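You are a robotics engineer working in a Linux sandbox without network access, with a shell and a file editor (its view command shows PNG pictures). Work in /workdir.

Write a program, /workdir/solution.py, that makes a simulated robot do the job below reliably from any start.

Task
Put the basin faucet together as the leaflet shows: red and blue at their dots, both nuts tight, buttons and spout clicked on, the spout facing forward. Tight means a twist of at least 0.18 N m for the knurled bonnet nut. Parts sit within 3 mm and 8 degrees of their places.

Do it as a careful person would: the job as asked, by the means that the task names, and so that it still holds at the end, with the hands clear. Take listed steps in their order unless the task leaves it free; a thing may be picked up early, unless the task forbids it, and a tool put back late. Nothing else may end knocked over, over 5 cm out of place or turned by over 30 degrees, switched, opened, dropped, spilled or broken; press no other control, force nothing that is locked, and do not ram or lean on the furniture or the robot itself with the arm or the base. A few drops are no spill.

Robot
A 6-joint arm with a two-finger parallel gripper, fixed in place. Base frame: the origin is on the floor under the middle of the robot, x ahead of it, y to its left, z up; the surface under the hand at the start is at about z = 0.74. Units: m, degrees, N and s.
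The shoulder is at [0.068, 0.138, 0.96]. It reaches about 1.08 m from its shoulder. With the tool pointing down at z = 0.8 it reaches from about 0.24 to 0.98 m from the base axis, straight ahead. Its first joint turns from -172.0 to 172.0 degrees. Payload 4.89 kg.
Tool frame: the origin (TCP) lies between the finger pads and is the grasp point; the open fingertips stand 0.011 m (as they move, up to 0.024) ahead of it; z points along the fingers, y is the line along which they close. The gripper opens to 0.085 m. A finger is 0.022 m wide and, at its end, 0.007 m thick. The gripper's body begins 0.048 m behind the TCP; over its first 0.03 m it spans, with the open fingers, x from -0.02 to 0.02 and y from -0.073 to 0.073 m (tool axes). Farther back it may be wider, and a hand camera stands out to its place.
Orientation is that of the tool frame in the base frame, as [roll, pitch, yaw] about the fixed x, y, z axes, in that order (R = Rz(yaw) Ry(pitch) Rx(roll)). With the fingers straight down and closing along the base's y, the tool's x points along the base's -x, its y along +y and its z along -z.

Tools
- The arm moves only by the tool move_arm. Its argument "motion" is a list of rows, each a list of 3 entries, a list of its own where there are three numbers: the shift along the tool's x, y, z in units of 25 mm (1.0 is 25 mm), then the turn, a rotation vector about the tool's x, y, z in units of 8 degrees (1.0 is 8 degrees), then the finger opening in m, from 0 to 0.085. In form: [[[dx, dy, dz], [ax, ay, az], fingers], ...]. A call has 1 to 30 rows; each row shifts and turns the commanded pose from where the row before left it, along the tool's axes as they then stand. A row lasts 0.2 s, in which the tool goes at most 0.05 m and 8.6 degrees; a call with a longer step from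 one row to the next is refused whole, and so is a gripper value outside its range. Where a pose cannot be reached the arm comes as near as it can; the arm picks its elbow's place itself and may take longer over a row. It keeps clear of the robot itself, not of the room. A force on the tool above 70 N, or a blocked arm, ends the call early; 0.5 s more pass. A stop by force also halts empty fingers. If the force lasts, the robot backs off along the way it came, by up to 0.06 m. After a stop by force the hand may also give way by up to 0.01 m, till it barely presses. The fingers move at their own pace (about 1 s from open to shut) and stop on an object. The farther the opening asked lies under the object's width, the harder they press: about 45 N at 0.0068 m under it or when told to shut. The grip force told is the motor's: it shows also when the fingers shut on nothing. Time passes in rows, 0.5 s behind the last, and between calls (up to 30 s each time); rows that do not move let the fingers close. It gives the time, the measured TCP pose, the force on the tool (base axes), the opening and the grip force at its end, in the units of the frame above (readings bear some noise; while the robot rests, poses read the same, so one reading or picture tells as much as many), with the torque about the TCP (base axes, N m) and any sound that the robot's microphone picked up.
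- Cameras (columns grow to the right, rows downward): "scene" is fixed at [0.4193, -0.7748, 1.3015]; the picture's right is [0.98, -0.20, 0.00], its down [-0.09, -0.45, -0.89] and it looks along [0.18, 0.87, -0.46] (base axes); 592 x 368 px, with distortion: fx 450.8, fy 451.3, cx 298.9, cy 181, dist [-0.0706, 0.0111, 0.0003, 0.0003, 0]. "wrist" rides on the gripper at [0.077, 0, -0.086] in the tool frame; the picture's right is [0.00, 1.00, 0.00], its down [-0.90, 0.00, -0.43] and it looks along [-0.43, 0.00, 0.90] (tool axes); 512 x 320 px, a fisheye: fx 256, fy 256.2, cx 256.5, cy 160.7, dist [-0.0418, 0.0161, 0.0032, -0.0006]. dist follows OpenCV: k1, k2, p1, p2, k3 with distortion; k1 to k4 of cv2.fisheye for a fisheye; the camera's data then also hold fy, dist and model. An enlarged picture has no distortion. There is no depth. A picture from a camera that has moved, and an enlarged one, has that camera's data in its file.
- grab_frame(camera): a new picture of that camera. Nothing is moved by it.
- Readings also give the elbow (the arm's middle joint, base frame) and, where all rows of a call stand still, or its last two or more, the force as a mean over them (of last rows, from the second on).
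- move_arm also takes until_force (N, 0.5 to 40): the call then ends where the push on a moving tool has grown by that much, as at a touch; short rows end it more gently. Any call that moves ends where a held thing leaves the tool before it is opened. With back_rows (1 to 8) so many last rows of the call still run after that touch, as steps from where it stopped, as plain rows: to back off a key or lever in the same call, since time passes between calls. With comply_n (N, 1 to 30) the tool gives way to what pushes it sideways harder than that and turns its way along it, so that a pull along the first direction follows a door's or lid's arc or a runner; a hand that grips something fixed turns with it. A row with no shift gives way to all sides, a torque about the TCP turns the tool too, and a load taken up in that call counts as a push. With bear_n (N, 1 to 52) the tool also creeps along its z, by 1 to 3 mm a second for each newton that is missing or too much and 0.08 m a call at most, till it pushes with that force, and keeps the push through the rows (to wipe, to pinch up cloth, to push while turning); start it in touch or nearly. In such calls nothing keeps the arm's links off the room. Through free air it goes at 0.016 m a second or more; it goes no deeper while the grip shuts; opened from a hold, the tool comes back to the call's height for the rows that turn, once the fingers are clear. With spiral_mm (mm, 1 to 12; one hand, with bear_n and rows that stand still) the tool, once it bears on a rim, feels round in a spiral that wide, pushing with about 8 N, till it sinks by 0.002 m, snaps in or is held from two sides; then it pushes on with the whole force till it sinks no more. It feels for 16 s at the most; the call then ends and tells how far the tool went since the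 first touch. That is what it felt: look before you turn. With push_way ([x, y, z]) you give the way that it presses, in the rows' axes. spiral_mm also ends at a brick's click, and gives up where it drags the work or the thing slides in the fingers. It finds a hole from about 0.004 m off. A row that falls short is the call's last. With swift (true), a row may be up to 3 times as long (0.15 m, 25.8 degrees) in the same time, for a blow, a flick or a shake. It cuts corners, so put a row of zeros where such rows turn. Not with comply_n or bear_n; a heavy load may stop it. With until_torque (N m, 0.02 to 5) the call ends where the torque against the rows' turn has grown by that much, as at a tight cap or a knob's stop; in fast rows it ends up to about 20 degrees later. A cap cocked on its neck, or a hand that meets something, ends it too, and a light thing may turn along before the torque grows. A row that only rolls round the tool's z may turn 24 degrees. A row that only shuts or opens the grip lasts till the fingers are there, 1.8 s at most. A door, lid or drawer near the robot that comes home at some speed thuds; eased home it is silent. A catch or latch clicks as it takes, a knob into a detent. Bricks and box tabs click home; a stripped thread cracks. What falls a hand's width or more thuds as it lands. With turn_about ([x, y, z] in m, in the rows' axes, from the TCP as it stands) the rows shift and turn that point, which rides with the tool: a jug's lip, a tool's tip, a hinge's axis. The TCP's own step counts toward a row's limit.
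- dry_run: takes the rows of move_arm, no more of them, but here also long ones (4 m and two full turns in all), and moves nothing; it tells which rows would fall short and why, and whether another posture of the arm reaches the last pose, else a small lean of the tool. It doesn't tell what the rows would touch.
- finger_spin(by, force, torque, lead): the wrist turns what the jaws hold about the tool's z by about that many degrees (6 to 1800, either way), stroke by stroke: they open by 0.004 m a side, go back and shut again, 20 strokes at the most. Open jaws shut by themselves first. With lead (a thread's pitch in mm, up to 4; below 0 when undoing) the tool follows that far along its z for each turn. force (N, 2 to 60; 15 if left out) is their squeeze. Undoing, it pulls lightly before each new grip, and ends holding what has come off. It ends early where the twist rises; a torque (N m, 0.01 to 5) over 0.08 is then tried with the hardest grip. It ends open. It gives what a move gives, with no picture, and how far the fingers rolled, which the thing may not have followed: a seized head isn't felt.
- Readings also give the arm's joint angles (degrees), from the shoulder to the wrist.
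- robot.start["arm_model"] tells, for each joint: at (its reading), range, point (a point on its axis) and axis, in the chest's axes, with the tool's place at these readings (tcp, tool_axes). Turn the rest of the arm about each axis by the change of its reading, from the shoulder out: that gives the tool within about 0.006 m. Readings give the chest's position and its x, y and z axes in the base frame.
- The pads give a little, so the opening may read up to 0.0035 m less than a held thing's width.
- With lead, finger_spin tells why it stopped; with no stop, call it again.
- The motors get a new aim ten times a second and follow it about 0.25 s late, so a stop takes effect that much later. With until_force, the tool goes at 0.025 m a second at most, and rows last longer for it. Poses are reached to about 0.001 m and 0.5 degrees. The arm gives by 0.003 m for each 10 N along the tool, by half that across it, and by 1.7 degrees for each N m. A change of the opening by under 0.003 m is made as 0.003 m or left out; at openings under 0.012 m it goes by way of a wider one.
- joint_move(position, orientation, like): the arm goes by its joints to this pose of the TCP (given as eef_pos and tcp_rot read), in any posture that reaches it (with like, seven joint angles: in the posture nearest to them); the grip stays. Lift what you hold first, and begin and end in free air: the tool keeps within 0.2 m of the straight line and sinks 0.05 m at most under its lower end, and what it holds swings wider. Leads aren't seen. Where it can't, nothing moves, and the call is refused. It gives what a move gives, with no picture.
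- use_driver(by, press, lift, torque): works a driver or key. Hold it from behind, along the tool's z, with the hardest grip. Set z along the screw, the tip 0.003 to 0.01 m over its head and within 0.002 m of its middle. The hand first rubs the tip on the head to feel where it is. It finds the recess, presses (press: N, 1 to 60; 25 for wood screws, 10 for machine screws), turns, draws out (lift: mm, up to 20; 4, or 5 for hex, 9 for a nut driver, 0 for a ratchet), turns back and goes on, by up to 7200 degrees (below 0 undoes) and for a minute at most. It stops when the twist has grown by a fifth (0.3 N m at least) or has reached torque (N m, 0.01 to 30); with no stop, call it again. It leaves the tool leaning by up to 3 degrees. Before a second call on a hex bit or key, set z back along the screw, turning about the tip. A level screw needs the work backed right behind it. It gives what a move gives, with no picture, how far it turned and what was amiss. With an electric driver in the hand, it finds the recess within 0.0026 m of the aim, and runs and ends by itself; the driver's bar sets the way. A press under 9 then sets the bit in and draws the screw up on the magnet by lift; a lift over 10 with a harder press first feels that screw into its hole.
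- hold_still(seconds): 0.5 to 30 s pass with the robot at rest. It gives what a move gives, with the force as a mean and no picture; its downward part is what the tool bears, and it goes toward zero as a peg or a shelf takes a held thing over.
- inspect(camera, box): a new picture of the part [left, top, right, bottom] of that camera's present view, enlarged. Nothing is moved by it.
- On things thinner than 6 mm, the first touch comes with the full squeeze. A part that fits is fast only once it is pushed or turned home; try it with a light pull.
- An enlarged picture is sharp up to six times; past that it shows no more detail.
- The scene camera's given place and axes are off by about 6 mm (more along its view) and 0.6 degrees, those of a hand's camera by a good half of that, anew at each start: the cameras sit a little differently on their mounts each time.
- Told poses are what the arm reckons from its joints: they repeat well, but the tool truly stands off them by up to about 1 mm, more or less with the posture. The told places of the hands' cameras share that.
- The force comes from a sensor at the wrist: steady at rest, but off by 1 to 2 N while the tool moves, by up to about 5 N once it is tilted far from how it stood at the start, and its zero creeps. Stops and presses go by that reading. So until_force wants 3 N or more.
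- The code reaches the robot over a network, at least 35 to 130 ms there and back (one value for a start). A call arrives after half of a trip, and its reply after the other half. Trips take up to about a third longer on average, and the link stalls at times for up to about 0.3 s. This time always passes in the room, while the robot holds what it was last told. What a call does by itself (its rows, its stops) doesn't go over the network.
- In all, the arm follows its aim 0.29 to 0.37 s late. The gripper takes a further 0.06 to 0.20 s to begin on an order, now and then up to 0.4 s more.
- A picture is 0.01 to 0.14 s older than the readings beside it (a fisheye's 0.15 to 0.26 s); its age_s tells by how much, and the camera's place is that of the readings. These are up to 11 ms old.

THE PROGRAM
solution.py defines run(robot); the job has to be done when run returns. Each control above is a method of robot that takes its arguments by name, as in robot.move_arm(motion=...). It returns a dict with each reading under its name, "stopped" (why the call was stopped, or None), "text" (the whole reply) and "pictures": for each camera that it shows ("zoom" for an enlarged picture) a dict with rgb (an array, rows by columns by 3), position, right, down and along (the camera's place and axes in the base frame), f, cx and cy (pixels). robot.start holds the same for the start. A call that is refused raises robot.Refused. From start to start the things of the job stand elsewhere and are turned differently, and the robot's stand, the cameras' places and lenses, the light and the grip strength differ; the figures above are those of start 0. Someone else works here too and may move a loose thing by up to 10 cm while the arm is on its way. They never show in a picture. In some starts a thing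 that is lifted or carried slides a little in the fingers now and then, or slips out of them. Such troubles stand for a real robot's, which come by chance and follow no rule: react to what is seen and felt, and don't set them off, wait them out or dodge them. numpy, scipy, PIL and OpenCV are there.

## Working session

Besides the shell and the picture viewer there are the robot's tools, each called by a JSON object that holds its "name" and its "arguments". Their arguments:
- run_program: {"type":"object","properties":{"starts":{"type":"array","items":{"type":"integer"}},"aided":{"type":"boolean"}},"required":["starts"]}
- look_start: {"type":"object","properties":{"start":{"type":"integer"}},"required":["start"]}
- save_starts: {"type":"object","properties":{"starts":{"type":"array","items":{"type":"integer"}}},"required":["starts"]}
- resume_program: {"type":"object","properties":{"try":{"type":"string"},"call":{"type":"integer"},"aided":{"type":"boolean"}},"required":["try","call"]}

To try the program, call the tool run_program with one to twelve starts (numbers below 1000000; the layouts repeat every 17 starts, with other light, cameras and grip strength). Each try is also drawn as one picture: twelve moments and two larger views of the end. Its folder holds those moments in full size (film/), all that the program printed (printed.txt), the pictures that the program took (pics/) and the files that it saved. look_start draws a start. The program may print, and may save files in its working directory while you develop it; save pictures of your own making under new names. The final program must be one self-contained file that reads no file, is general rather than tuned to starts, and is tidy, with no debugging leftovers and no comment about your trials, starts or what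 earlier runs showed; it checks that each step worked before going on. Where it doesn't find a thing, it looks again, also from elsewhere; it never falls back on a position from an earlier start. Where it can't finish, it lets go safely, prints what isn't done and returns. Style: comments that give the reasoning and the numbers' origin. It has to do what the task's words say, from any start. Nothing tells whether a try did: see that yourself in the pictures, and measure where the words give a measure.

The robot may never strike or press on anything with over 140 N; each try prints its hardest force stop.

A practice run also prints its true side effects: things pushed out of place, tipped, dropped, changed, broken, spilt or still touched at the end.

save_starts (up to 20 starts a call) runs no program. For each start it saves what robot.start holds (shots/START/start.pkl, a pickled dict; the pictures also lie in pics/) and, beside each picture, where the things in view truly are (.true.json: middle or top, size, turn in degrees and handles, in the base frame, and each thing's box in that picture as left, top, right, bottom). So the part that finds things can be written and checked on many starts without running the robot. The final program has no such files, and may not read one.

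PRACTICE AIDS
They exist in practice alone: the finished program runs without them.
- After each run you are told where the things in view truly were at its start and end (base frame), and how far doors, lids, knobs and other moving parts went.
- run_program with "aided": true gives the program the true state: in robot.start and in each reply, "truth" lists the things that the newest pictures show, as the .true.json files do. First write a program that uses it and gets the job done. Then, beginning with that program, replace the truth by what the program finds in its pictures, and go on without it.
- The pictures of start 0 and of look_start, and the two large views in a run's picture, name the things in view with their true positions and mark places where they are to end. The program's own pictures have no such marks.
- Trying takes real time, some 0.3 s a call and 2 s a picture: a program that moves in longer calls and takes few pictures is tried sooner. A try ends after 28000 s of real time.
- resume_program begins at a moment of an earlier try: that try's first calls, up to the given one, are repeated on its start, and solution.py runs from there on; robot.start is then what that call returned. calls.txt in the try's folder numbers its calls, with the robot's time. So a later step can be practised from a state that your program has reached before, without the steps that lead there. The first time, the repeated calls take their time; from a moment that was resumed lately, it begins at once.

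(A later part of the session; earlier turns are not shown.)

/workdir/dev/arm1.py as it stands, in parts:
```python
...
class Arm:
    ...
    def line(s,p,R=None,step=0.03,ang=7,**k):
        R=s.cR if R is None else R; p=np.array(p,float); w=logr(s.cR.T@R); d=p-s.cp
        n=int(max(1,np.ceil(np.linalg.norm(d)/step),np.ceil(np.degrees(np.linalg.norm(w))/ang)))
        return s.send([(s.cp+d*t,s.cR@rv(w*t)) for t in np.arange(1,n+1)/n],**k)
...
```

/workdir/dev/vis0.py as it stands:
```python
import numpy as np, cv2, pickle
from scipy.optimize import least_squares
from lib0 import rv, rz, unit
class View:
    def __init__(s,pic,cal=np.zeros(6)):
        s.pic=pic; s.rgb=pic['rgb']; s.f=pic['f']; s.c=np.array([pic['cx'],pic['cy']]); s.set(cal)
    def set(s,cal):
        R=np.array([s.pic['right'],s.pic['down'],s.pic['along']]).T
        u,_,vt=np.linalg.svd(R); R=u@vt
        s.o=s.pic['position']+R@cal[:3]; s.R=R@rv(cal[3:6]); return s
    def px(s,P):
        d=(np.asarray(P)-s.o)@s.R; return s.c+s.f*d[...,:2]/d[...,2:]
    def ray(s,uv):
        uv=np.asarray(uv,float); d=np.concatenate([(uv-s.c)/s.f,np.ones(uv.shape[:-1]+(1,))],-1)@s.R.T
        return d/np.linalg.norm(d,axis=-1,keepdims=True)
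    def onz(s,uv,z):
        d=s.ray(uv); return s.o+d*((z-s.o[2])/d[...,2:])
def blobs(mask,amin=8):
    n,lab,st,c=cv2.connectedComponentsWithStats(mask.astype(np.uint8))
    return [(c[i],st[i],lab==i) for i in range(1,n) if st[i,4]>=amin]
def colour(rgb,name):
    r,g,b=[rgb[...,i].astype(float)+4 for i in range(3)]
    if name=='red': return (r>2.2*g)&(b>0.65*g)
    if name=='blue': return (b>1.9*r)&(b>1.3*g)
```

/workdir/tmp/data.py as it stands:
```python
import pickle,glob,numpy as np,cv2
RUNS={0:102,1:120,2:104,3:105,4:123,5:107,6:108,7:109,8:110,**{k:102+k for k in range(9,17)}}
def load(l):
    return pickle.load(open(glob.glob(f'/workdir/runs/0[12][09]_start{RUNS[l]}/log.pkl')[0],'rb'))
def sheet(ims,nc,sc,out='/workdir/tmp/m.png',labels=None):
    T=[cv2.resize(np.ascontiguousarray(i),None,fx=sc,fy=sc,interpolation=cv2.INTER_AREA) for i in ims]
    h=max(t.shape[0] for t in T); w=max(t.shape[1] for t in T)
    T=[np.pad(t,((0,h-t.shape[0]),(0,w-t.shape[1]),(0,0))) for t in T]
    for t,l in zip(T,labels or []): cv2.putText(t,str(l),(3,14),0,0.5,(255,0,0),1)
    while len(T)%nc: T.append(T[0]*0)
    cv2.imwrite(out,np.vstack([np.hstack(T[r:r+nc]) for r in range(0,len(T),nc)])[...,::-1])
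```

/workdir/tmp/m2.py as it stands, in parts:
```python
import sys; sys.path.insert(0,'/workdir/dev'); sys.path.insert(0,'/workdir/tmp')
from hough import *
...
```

View /workdir/tmp/m.png

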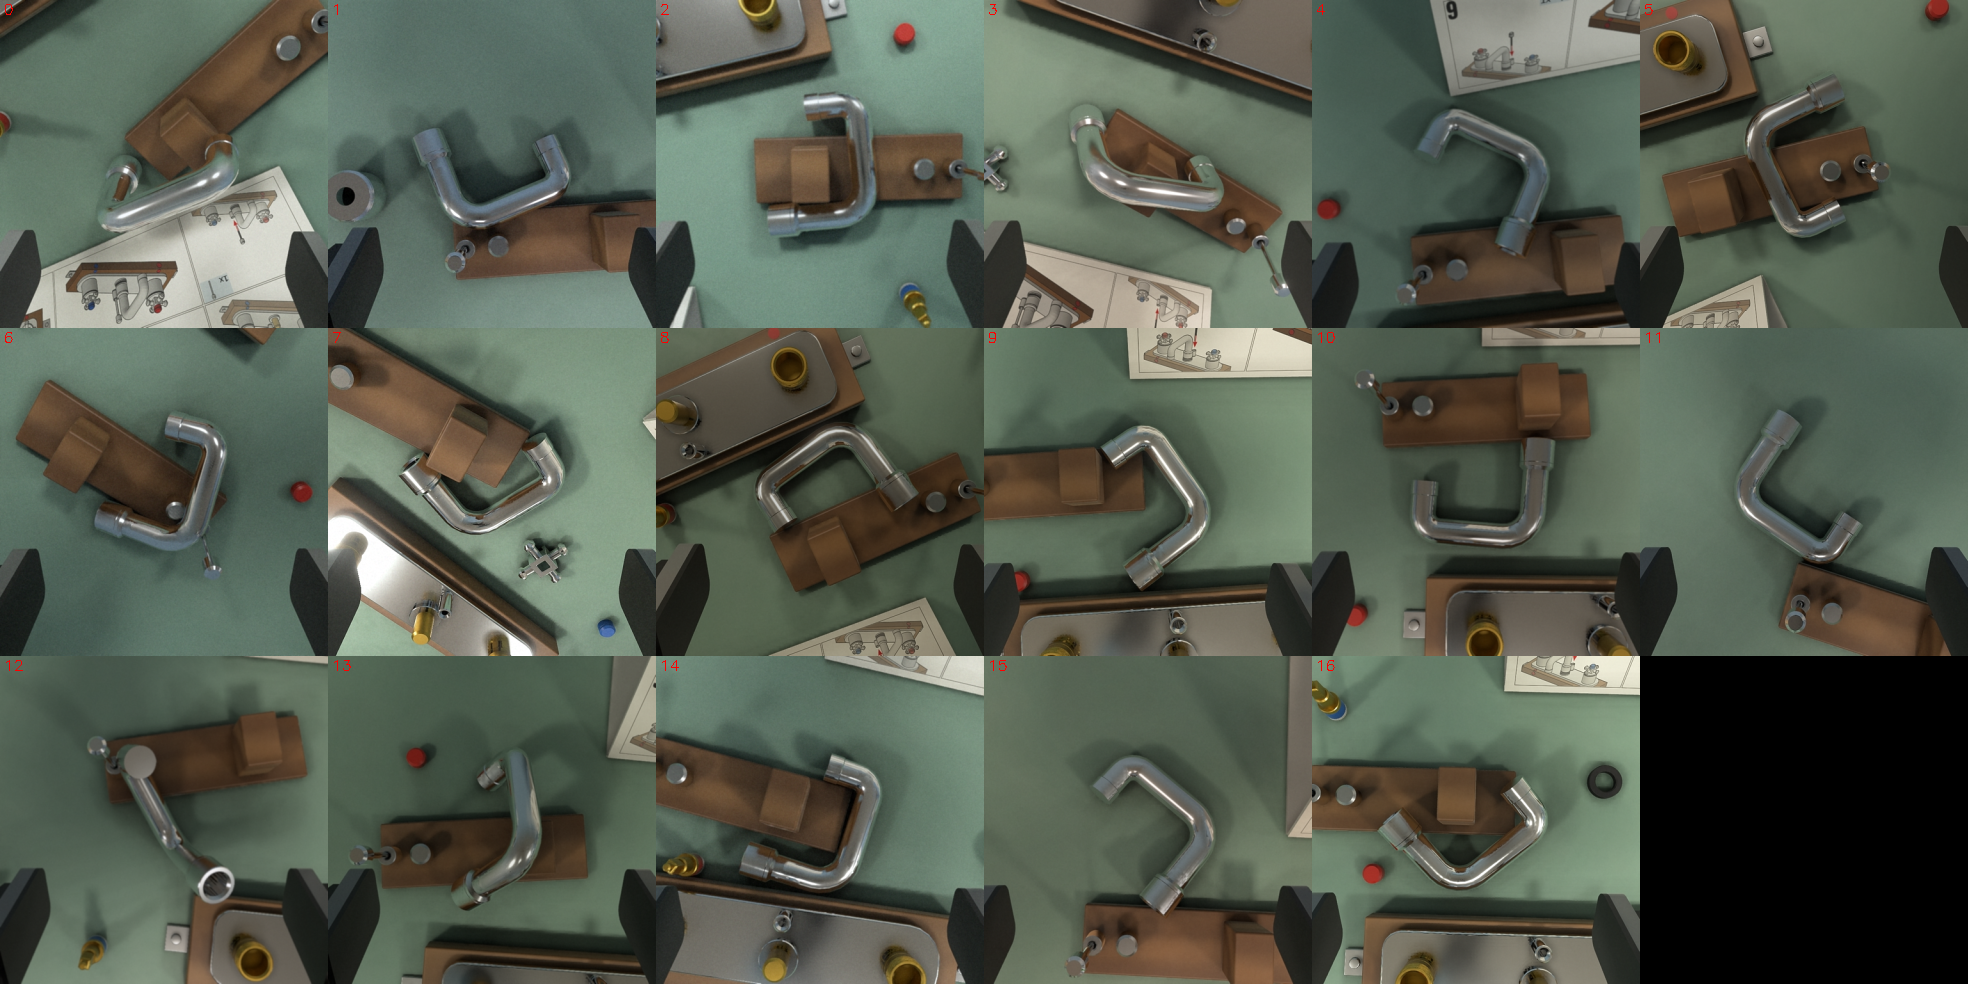

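```bash
cd /workdir/tmp; python3 -c "
from data import *
ims=[x['rgb'] for x in load(5)[0] if x['tag']=='survey']
sheet(ims,5,0.75,labels=range(17))
for x in load(5)[0][:3]: print(x['f'],x['cx'],x['cy'],x['rgb'].shape,[k for k in x])
import numpy as np
np.set_printoptions(precision=2,suppress=True,linewidth=170)
# colour samples at true places
for l in range(17):
    P,T=load(l); out={}
    for p in P:
        if p['tag']!='survey': continue
        R=np.array([p['right'],p['down'],p['along']]); im=p['rgb'].astype(float)+2
        tb=np.median(im[100:330].reshape(-1,3),0); out.setdefault('table',[]).append(tb)
        for t in T:
            n=t['name']; c=np.array(t['centre'])
            k={'red index button':('red',0.751,0),'blue index button':('blue',0.751,0),'knurled bonnet nut':('nut',0.7555,0.013),'chrome valve cover':('cov',0.7805,0.014),'black spout seal':('blk',0.748,0.0125)}.get(n)
            if not k: continue
            a=np.arange(12)*np.pi/6; X=np.c_[c[0]+k[2]*np.cos(a),c[1]+k[2]*np.sin(a),np.full(12,k[1])]
            d=(X-p['position'])@R.T; uv=(d[:,:2]/d[:,2:]*p['f']+[p['cx'],p['cy']]).round().astype(int)
            if uv.min()<0 or uv[:,0].max()>511 or uv[:,1].max()>330: continue
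            out.setdefault(k[0],[]).append(np.median(im[uv[:,1],uv[:,0]],0))
    print(l,' '.join(f'{k}{np.median(v,0).round().astype(int)}' for k,v in sorted(out.items())))
"
```

```text
451.3 299.1 184.2 (373, 592, 3) ['position', 'right', 'down', 'along', 'f', 'cx', 'cy', 'age_s', 'rgb', 'tool_p', 'tool_R', 'tag', 'box', 'w']
284.7 256.9 257.4 (512, 512, 3) ['position', 'right', 'down', 'along', 'f', 'cx', 'cy', 'age_s', 'rgb', 'tool_p', 'tool_R', 'tag', 'box', 'w']
284.7 256.9 257.4 (512, 512, 3) ['position', 'right', 'down', 'along', 'f', 'cx', 'cy', 'age_s', 'rgb', 'tool_p', 'tool_R', 'tag', 'box', 'w']
0 blk[40 44 43] blue[ 45  92 158] cov[102 112 116] nut[106  95  40] red[211  58  49] table[128 154 135]
1 blk[75 88 82] blue[ 42  83 133] cov[ 98 114 128] nut[90 79 37] red[165  50  45] table[130 152 139]
2 blk[56 62 60] blue[ 49 102 180] cov[102 108 106] nut[107  90  38] red[187  54  46] table[124 152 136]
3 blk[68 71 64] blue[ 53 105 180] cov[125 136 144] nut[116  89  36] red[204  51  41] table[147 161 138]
4 blk[45 50 47] blue[ 59  87 137] cov[ 78  94 103] nut[72 67 30] red[134  48  44] table[111 135 120]
5 blk[40 42 36] cov[76 79 73] nut[76 59 21] red[143  34  25] table[100 116  96]
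6 blk[59 70 63] blue[ 46  89 144] cov[86 88 82] nut[81 72 35] red[136  40  34] table[110 131 116]
7 blk[41 46 42] blue[ 47  99 173] cov[110 110 101] nut[114  97  39] red[204  52  41] table[144 165 141]
8 blk[72 82 66] blue[ 42  80 110] cov[81 81 70] nut[94 74 31] red[145  48  32] table[111 128 104]
9 blk[45 48 41] blue[ 48  91 151] cov[97 94 84] nut[98 80 33] red[160  46  35] table[132 154 128]
10 blk[64 70 60] blue[ 48  85 138] cov[84 85 79] nut[82 65 28] red[147  42  33] table[105 120 100]
11 blk[44 50 43] blue[ 41  86 148] cov[94 88 79] nut[87 73 30] red[153  41  33] table[122 140 121]
12 blk[78 90 77] blue[ 40  83 131] cov[92 90 80] nut[88 73 33] red[172  50  38] table[110 126 108]
13 blk[42 48 40] blue[ 38  76 124] cov[90 90 85] nut[100  80  32] red[129  41  34] table[102 122 100]
14 blk[41 48 42] blue[ 36  72 119] cov[81 87 85] nut[74 64 27] red[130  38  32] table[ 98 118 103]
15 blk[43 42 36] blue[ 51  94 156] cov[93 98 99] nut[122  90  32] red[190  47  36] table[130 142 117]
16 blk[42 44 39] blue[ 44  88 148] cov[89 92 82] nut[92 80 30] red[161  42  32] table[117 139 116]
```

View /workdir/tmp/m.png

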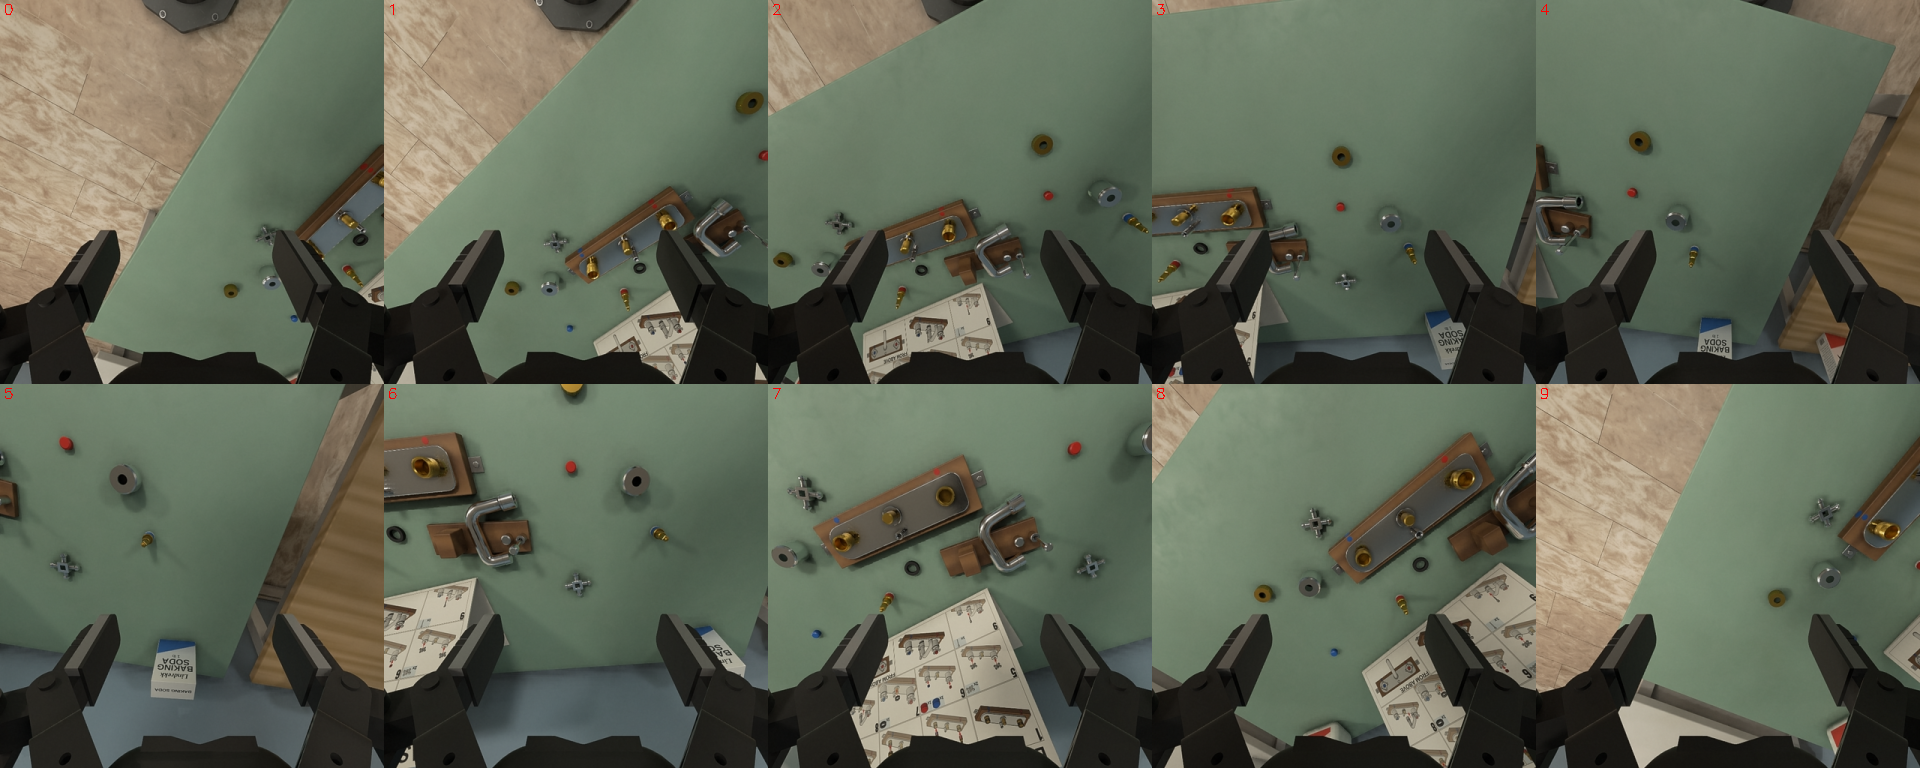

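```bash
cd /workdir/tmp; cat > t.py <<'E'
from data import *
H=np.zeros((300,400)); C=np.zeros((300,400,3)); ims=[]
for l in range(17):
    P,T=load(l)
    S=[p for p in P if p['tag']=='survey']
    L=np.log(np.concatenate([cv2.GaussianBlur(p['rgb'].astype(np.float32),(0,0),1)[100:330:3,::3].reshape(-1,3) for p in S])+4)
    ch=L[:,[0,2]]-L[:,[1]]; m=np.median(ch,0)
    for i in range(5): m=ch[np.linalg.norm(ch-m,axis=1)<0.06].mean(0)
    k=np.linalg.norm(ch-m,axis=1)<0.1
    print(l,m.round(3),ch[k].std(0).round(3),end=' | ')
    for p in P:
        if p['tag']!='spout': continue
        rgb=cv2.GaussianBlur(p['rgb'].astype(np.float32),(0,0),1)[:330]; L=np.log(rgb+4); c=(L[...,[0,2]]-L[...,[1]]-m).reshape(-1,2)
        x=((c[:,0]+1)*150).astype(int).clip(0,399); y=((1-c[:,1])*120).astype(int).clip(0,299)
        np.add.at(H,(y,x),1); np.add.at(C,(y,x),rgb.reshape(-1,3))
C/=H[...,None]+1e-9; A=(np.log1p(H)/np.log1p(H.max())*255).astype(np.uint8); A=cv2.applyColorMap(A,cv2.COLORMAP_TURBO)[...,::-1].copy()
C=(C*1.4).clip(0,255).astype(np.uint8)
for I in (A,C):
    for u in np.arange(-1,1.6,0.5): cv2.line(I,(int((u+1)*150),0),(int((u+1)*150),299),(255,255,255) if u==0 else (90,90,90))
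    for v in np.arange(-1.5,1,0.5): cv2.line(I,(0,int((1-v)*120)),(399,int((1-v)*120)),(255,255,255) if v==0 else (90,90,90))
sheet([A,C],2,2)
E
python3 t.py
```

```text
0 [-0.192 -0.129] [0.014 0.009] | 1 [-0.181 -0.087] [0.015 0.01 ] | 2 [-0.217 -0.107] [0.019 0.012] | 3 [-0.124 -0.154] [0.012 0.007] | 4 [-0.208 -0.115] [0.014 0.007] | 5 [-0.152 -0.183] [0.018 0.009] | 6 [-0.197 -0.12 ] [0.018 0.01 ] | 7 [-0.161 -0.156] [0.014 0.01 ] | 8 [-0.146 -0.214] [0.016 0.01 ] | 9 [-0.161 -0.184] [0.015 0.008] | 10 [-0.14  -0.172] [0.015 0.009] | 11 [-0.154 -0.15 ] [0.014 0.008] | 12 [-0.156 -0.156] [0.018 0.009] | 13 [-0.179 -0.189] [0.016 0.009] | 14 [-0.196 -0.131] [0.019 0.01 ] | 15 [-0.103 -0.187] [0.015 0.008] | 16 [-0.176 -0.178] [0.015 0.008] | 
```

View /workdir/tmp/m.png

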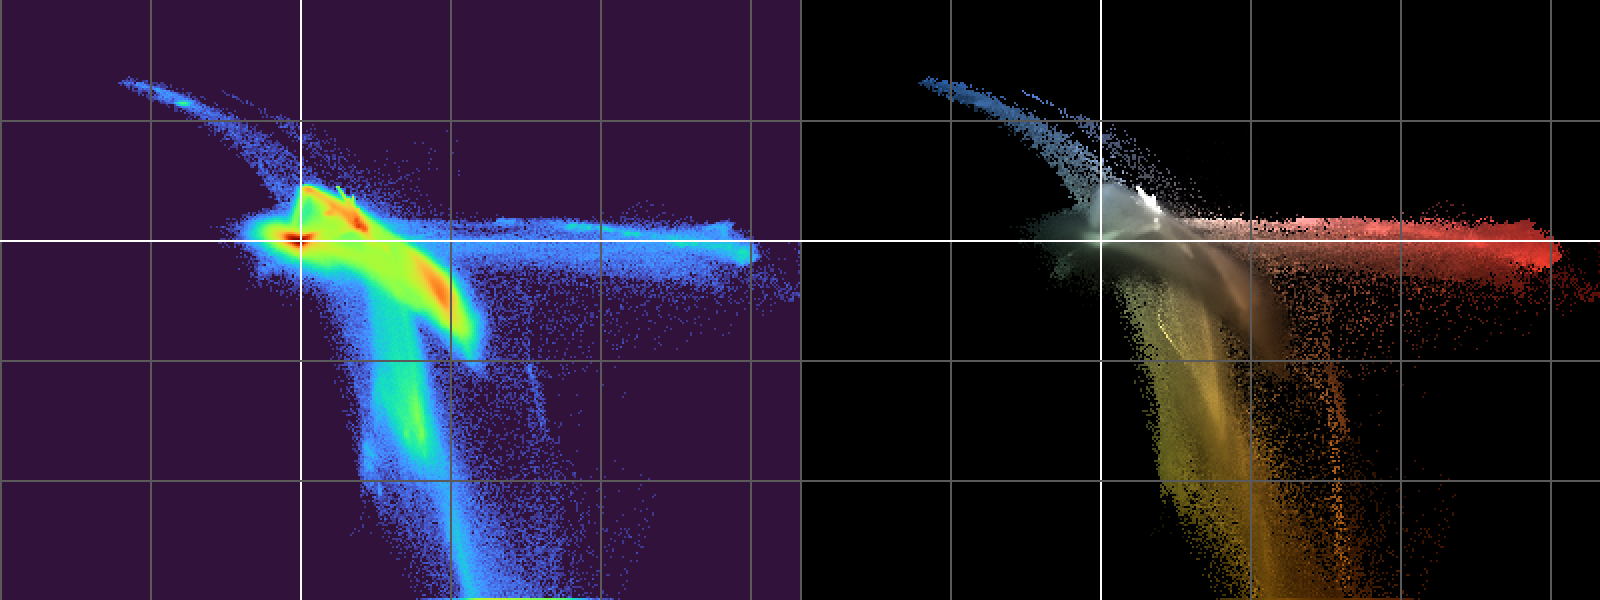

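```bash
cd /workdir/tmp; cat > t.py <<'E'
from data import *
P,T=load(5); p=[x for x in P if x['tag']=='survey'][7]
Q=pickle.load(open('/workdir/runs/007_start7/log.pkl','rb')); 
print(type(Q),len(Q))
for r in ('007','008','009'):
    Q=pickle.load(open(f'/workdir/runs/{r}_start7/log.pkl','rb')); print(r,[(i,q.get('tag'),round(q['f'])) for i,q in enumerate(Q)])
print(np.load('cal7.npy'))
E
python3 t.py
```

```text
<class 'list'> 9
007 [(0, '', 336), (1, '', 340), (2, '', 337), (3, '', 339), (4, '', 337), (5, '', 328), (6, '', 328), (7, '', 328), (8, '', 340)]
008 [(0, 'A', 1022), (1, 'M', 1171), (2, 'B', 1097), (3, 'A', 984), (4, 'M', 1163), (5, 'B', 1137), (6, 'A', 1255), (7, 'M', 1163), (8, 'B', 850), (9, 'A', 1057), (10, 'M', 1163), (11, 'B', 1040), (12, 'A', 1164), (13, 'M', 1174), (14, 'B', 934), (15, 'A', 1399), (16, 'M', 1161), (17, 'B', 768), (18, 'A', 1018), (19, 'M', 1163), (20, 'B', 1075), (21, 'A', 856), (22, 'M', 1174), (23, 'B', 1294), (24, 'A', 1045), (25, 'M', 1161), (26, 'B', 1060), (27, 'A', 1010), (28, 'M', 1174), (29, 'B', 1090), (30, 'A', 738), (31, 'M', 1163), (32, 'B', 1464)]
009 [(0, 'A', 1247), (1, 'M', 1509), (2, 'B', 1415), (3, 'A', 1159), (4, 'M', 1527), (5, 'B', 1488), (6, 'A', 1581), (7, 'M', 1525), (8, 'B', 1153), (9, 'A', 1380), (10, 'M', 1490), (11, 'B', 1355), (12, 'A', 1549), (13, 'M', 1486), (14, 'B', 1216), (15, 'A', 1877), (16, 'M', 1504), (17, 'B', 940), (18, 'A', 1298), (19, 'M', 1506), (20, 'B', 1401), (21, 'A', 1137), (22, 'M', 1488), (23, 'B', 1664), (24, 'A', 1346), (25, 'M', 1488), (26, 'B', 1372), (27, 'A', 1364), (28, 'M', 1504), (29, 'B', 1387), (30, 'A', 962), (31, 'M', 1488), (32, 'B', 1910), (33, 'spout', 747), (34, 'spout', 749), (35, 'spout', 747), (36, 'spout', 747), (37, 'spout', 747), (38, 'rest', 547), (39, 'rod',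 1046), (40, 'rest', 547), (41, 'rod', 1178), (42, 'rest', 547), (43, 'rod', 1088), (44, 'rest', 546), (45, 'rod', 1355), (46, 'rest', 546), (47, 'rod', 1123), (48, 'cart', 1673), (49, 'cart', 1818), (50, 'cart', 1818), (51, 'cart', 1673), (52, 'cover', 1673), (53, 'cover', 1795), (54, 'cover', 1795), (55, 'cover', 1676), (56, 'handle', 1795), (57, 'handle', 1910), (58, 'handle', 1910), (59, 'handle', 1795), (60, 'nut', 1910), (61, 'nut', 1910), (62, 'nut', 1910), (63, 'nut', 1910), (64, 'button', 1910), (65, 'button', 1910), (66, 'button', 1910), (67, 'button', 1910)]
[-1.21138040e-03 -7.18388978e-04 -1.10503716e-03  7.66929028e-04
  2.27277424e-03  3.21211571e-03  5.24301986e-01  4.19466779e-01
  7.60875575e-01  6.94733349e-01  3.15233420e-01  7.61664262e-01]
```

```bash
mkdir -p /workdir/src; cd /workdir/src; cat > a_geometry.py <<'E'
"""Assemble the basin faucet of the leaflet with one arm and its hand camera.

Every thing is modelled by a few cylinders and boxes. The models are fitted to
pictures to find the things, to see how a part lies in the fingers and to check
that it sits; the same models keep the hand clear of what it must not touch.

Poses are 4 x 4 matrices in the robot's base frame, in metres. The sizes of the
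things are in millimetres, measured in enlarged pictures and with the gripper.
"""
import itertools
from collections import namedtuple

import cv2
import numpy as np
from scipy.spatial import cKDTree
from scipy.spatial.transform import Rotation

MM = 0.001
TABLE = 0.74  # height of the work surface, as the task gives it
X, Y, Z = np.eye(3)


class Setback(Exception):
    """A step went wrong in a way that a fresh look and another try may mend."""


# ---------------------------------------------------------------- geometry

def unit(v):
    return v / (np.linalg.norm(v, axis=-1, keepdims=True) + 1e-12)


def pose(rotation=np.eye(3), position=(0, 0, 0)):
    matrix = np.eye(4)
    matrix[:3, :3], matrix[:3, 3] = rotation, position
    return matrix


def shift(vector):
    return pose(position=vector)


def twist(motion):
    """The pose for six numbers: a shift, then a rotation vector in radians."""
    return pose(cv2.Rodrigues(np.array(motion[3:], float))[0], motion[:3])


def turn(axis, degrees):
    return twist(np.r_[0, 0, 0, axis * np.radians(degrees)])


def untwist(matrix):
    return np.r_[matrix[:3, 3], Rotation.from_matrix(matrix[:3, :3]).as_rotvec()]


def inverse(matrix):
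    return pose(matrix[:3, :3].T, -matrix[:3, :3].T @ matrix[:3, 3])


def carry(matrix, points):
    return points @ matrix[:3, :3].T + matrix[:3, 3]


def angle(a, b):
    return np.degrees(np.arccos(np.clip(unit(a) @ unit(b), -1, 1)))


def heading(vector):
    return np.degrees(np.arctan2(vector[1], vector[0]))


def axes_along(z):
    """Right-handed axes whose third is z."""
    x = unit(np.cross(Y if abs(z[1]) < 0.9 else X, z))
    return np.column_stack([x, np.cross(z, x), z])


def spaced(low, high, step):
    """Evenly spread values at most step apart that keep off both ends."""
    count = max(1, int(np.ceil((high - low) / step)))
    return low + (np.arange(count) + 0.5) * (high - low) / count


def circle(radius, step):
    """Unit vectors round the z axis, about step apart on a circle of that radius."""
    turns = spaced(0, 2 * np.pi, min(step / radius, np.pi / 4))
    return np.column_stack([np.cos(turns), np.sin(turns), 0 * turns])


# ------------------------------------------------------------------ solids

# What a pixel may show, as bits. Chrome counts as grey where it mirrors the
# ceiling or the walls; elsewhere it takes on the colour of the table.
GREEN, GREY, WOOD, BRASS, RED, BLUE, BLACK = (1 << bit for bit in range(7))

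# radii is None for a box, else the radius at the lower and the upper end; rims
# tells which ends show an edge; bore is the radius of a hole along the axis.
Solid = namedtuple("Solid", "frame half paint radii rims bore")


def bar(start, end, radius, paint, taper=0, rims=(0, 1), bore=0):
    """A cylinder, or with taper a cone that widens by so much, between two points."""
    start, end = np.array(start) * MM, np.array(end) * MM
    frame = pose(axes_along(unit(end - start)), (start + end) / 2)
    radii = np.array([radius, radius + taper]) * MM
    half = [radii.mean(), radii.mean(), np.linalg.norm(end - start) / 2]
    return Solid(frame, half, paint, radii, rims, bore * MM)


def drum(radius, low, high, paint, at=(0, 0), **details):
    return bar((*at, low), (*at, high), radius, paint, **details)


def box(xs, ys, zs, paint, rims=(0, 1)):
    low, high = np.sort([xs, ys, zs]).T * MM
    return Solid(shift((low + high) / 2), (high - low) / 2, paint, None, rims, 0)


def creases(solid, step):
    """Yield points on a solid's sharp edges, and the edges' directions there."""
    for end in solid.rims:
        height = Z * solid.half[2] * (2 * end - 1)
        if solid.radii is not None:
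            for radius in filter(None, (solid.radii[end], solid.bore)):
                out = circle(radius, step)
                yield out * radius + height, np.cross(Z, out)
            continue
        for axis, side in itertools.product((0, 1), (-1, 1)):
            way, out = np.eye(3)[axis], np.eye(3)[1 - axis] * side
            along = spaced(-solid.half[axis], solid.half[axis], step)[:, None]
            yield along * way + out * solid.half + height, 0 * along + way
    if solid.radii is None and len(solid.rims) == 2:
        along = spaced(-solid.half[2], solid.half[2], step)[:, None]
        for corner in itertools.product((-1, 1), (-1, 1), (0,)):
            yield along * Z + solid.half * corner, 0 * along + Z


def skin(solid, step=3 * MM):
    """Points all over a solid's surface."""
    ticks = [np.linspace(-h, h, int(2 * h / step) + 2) for h in solid.half]
    grid = np.stack(np.meshgrid(*ticks), -1).reshape(-1, 3)
    grid = grid[np.isclose(abs(grid), solid.half).any(1)]
    if solid.radii is not None:
        radius = np.interp(grid[:, 2], ticks[2][[0, -1]], solid.radii)
        reach = np.hypot(grid[:, 0], grid[:, 1]) + 1e-9
        side = np.isclose(abs(grid[:, :2]), solid.half[0]).any(1)
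        grid[:, :2] *= np.where(side | (reach > radius), radius / reach, 1)[:, None]
    return carry(solid.frame, grid)


class Shape:
    """A union of solids in its own frame; grain is the spacing of its samples."""

    def __init__(self, solids, grain=1.5):
        self.solids, self.grain = solids, grain * MM
        self.axes = np.array([s.frame[:3, :3] for s in solids])
        self.centres = np.array([s.frame[:3, 3] for s in solids])
        self.half = np.array([s.half for s in solids])
        self.round = np.array([s.radii is not None for s in solids])
        self.paint = np.array([s.paint for s in solids])
        self.bore = np.array([s.bore for s in solids])
        signs = np.array(list(itertools.product((-1, 1), repeat=3)))
        self.corners = np.vstack([carry(s.frame, signs * s.half) for s in solids])
        self.middle = (self.corners.min(0) + self.corners.max(0)) / 2
        self.radius = np.linalg.norm(self.corners - self.middle, axis=1).max()

    @functools.cached_property
    def skin(self):
        return np.vstack([skin(s) for s in self.solids])

    @functools.cached_property
    def creases(self):
        return [(carry(s.frame, points), ways @ s.frame[:3, :3].T)
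                for s in self.solids for points, ways in creases(s, self.grain)]

    def edges(self, eye):
        """Points and directions of the creases and of the outline as seen from eye."""
        found = list(self.creases)
        for solid in self.solids:
            if solid.radii is None:
                continue
            x, y, z = carry(inverse(solid.frame), eye)
            slope = np.diff(solid.radii)[0] / (2 * solid.half[2])
            # The outline of a cone is where its tangent plane holds the eye.
            cosine = (solid.half[0] + slope * z) / np.hypot(x, y)
            if abs(cosine) >= 1:
                continue
            along = spaced(-solid.half[2], solid.half[2], self.grain)[:, None]
            for side in np.arctan2(y, x) + np.arccos(cosine) * np.array([-1, 1]):
                out = np.array([np.cos(side), np.sin(side), 0])
                way = Z + slope * out
                found.append((carry(solid.frame, out * solid.half[0] + along * way),
                              0 * along + solid.frame[:3, :3] @ unit(way)))
        return found

    def distance(self, points):
        """How far each point lies outside the shape (inside: below zero)."""
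        local = abs((points - self.centres[:, None]) @ self.axes)
        flat = local[self.round]
        flat[..., 0], flat[..., 1] = np.hypot(flat[..., 0], flat[..., 1]), 0
        local[self.round] = flat
        over = local - self.half[:, None]
        outside = np.linalg.norm(np.maximum(over, 0), axis=-1)
        return (outside + np.minimum(over.max(-1), 0)).min(0)

    def cast(self, eye, rays, grow=0.0):
        """How far each ray goes till it meets the grown shape (inf: never), and which solid."""
        start = (eye - self.centres[:, None]) @ self.axes
        way = rays @ self.axes + 1e-12
        half = np.maximum(self.half[:, None] + grow, 1e-5)
        middle, spread = -start / way, half / abs(way)
        # For a cylinder one circle takes the place of the two pairs of side planes.
        o, d = start[self.round, :, :2], way[self.round, :, :2]
        speed = (d * d).sum(-1, keepdims=True)
        nearest = -(o * d).sum(-1, keepdims=True) / speed
        room = half[self.round, :, :1] ** 2 - ((o + nearest * d) ** 2).sum(-1, keepdims=True)
        middle[self.round, :, :2] = nearest
        spread[self.round, :, :2] = np.sign(room) * np.sqrt(abs(room) / speed)
        enter, leave = (middle - spread).max(-1), (middle + spread).min(-1)
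        depth = np.where((enter < leave) & (enter > 0), enter, np.inf)
        return depth.min(0), depth.argmin(0)

    def surface(self, points, solid):
        """The normals at points on these solids, and whether each lies in a bore."""
        local = np.einsum("ni,nij->nj", points - self.centres[solid], self.axes[solid])
        face = (abs(local) - self.half[solid]).argmax(1)
        reach = np.hypot(local[:, 0], local[:, 1])
        normals = np.eye(3)[face] * np.sign(local)
        side = self.round[solid] & (reach > self.half[solid, 0] - 1e-6)
        normals[side] = unit(local[side] * [1, 1, 0])
        return np.einsum("nij,nj->ni", self.axes[solid], normals), reach < self.bore[solid]


class Body(namedtuple("Body", "shape pose")):
    """A shape at a place."""

    def at(self, place):
        return Body(self.shape, place)

    def middle(self):
        return carry(self.pose, self.shape.middle)

    def skin(self):
        return carry(self.pose, self.shape.skin)

    def distance(self, points):
        return self.shape.distance(carry(inverse(self.pose), points))

    def cast(self, eye, rays, grow=0.0):
        return self.shape.cast(carry(inverse(self.pose), eye), rays @ self.pose[:3, :3], grow)


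def first_hit(bodies, eye, rays, grow):
    """How far each ray goes till it meets one of the bodies."""
    depth = np.full(len(rays), np.inf)
    for body in bodies:
        aside = np.linalg.norm(np.cross(body.middle() - eye, rays), axis=1)
        near = aside < body.shape.radius + grow
        if near.any():
            depth[near] = np.minimum(depth[near], body.cast(eye, rays[near], grow)[0])
    return depth
E
sed -i 's/^import itertools/import functools\nimport itertools/' a_geometry.py
cd ../tmp; cat > t.py <<'E'
from data import *
import sys; sys.path.insert(0,'/workdir/dev')
from vis0 import View
cal=np.load('cal7.npy')[:6]
Q=pickle.load(open('/workdir/runs/008_start7/log.pkl','rb'))
A=np.array([0.5445,0.4524]);B=np.array([0.7148,0.3477]); c=(A+B)/2; ex=(B-A)/np.linalg.norm(B-A); ey=np.array([-ex[1],ex[0]])
ims=[]
xs,ys=np.meshgrid(np.arange(-180,180,0.2),np.arange(60,-60,-0.2))
Q7=pickle.load(open('/workdir/runs/007_start7/log.pkl','rb'))
for q,z in ((Q7[0],20),(Q7[2],30)):
    v=View(q,cal); P=np.concatenate([c+(xs[...,None]*ex+ys[...,None]*ey)*1e-3,np.full(xs.shape+(1,),0.74+z*1e-3)],-1); uv=v.px(P).astype(np.float32)
    I=cv2.remap(q['rgb'],uv[...,0],uv[...,1],cv2.INTER_CUBIC)
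    for x in range(-180,181,20): cv2.line(I,((x+180)*5,0),((x+180)*5,20),(255,255,0)); cv2.putText(I,str(x),((x+180)*5+2,32),0,0.45,(255,255,0))
    for y in range(-60,61,10): cv2.line(I,(0,(60-y)*5),(20,(60-y)*5),(255,255,0)); cv2.putText(I,str(y),(22,(60-y)*5+4),0,0.45,(255,255,0))
    ims.append(I)
sheet(ims,1,1)
E
python3 t.py
```

```text
(no output)
```

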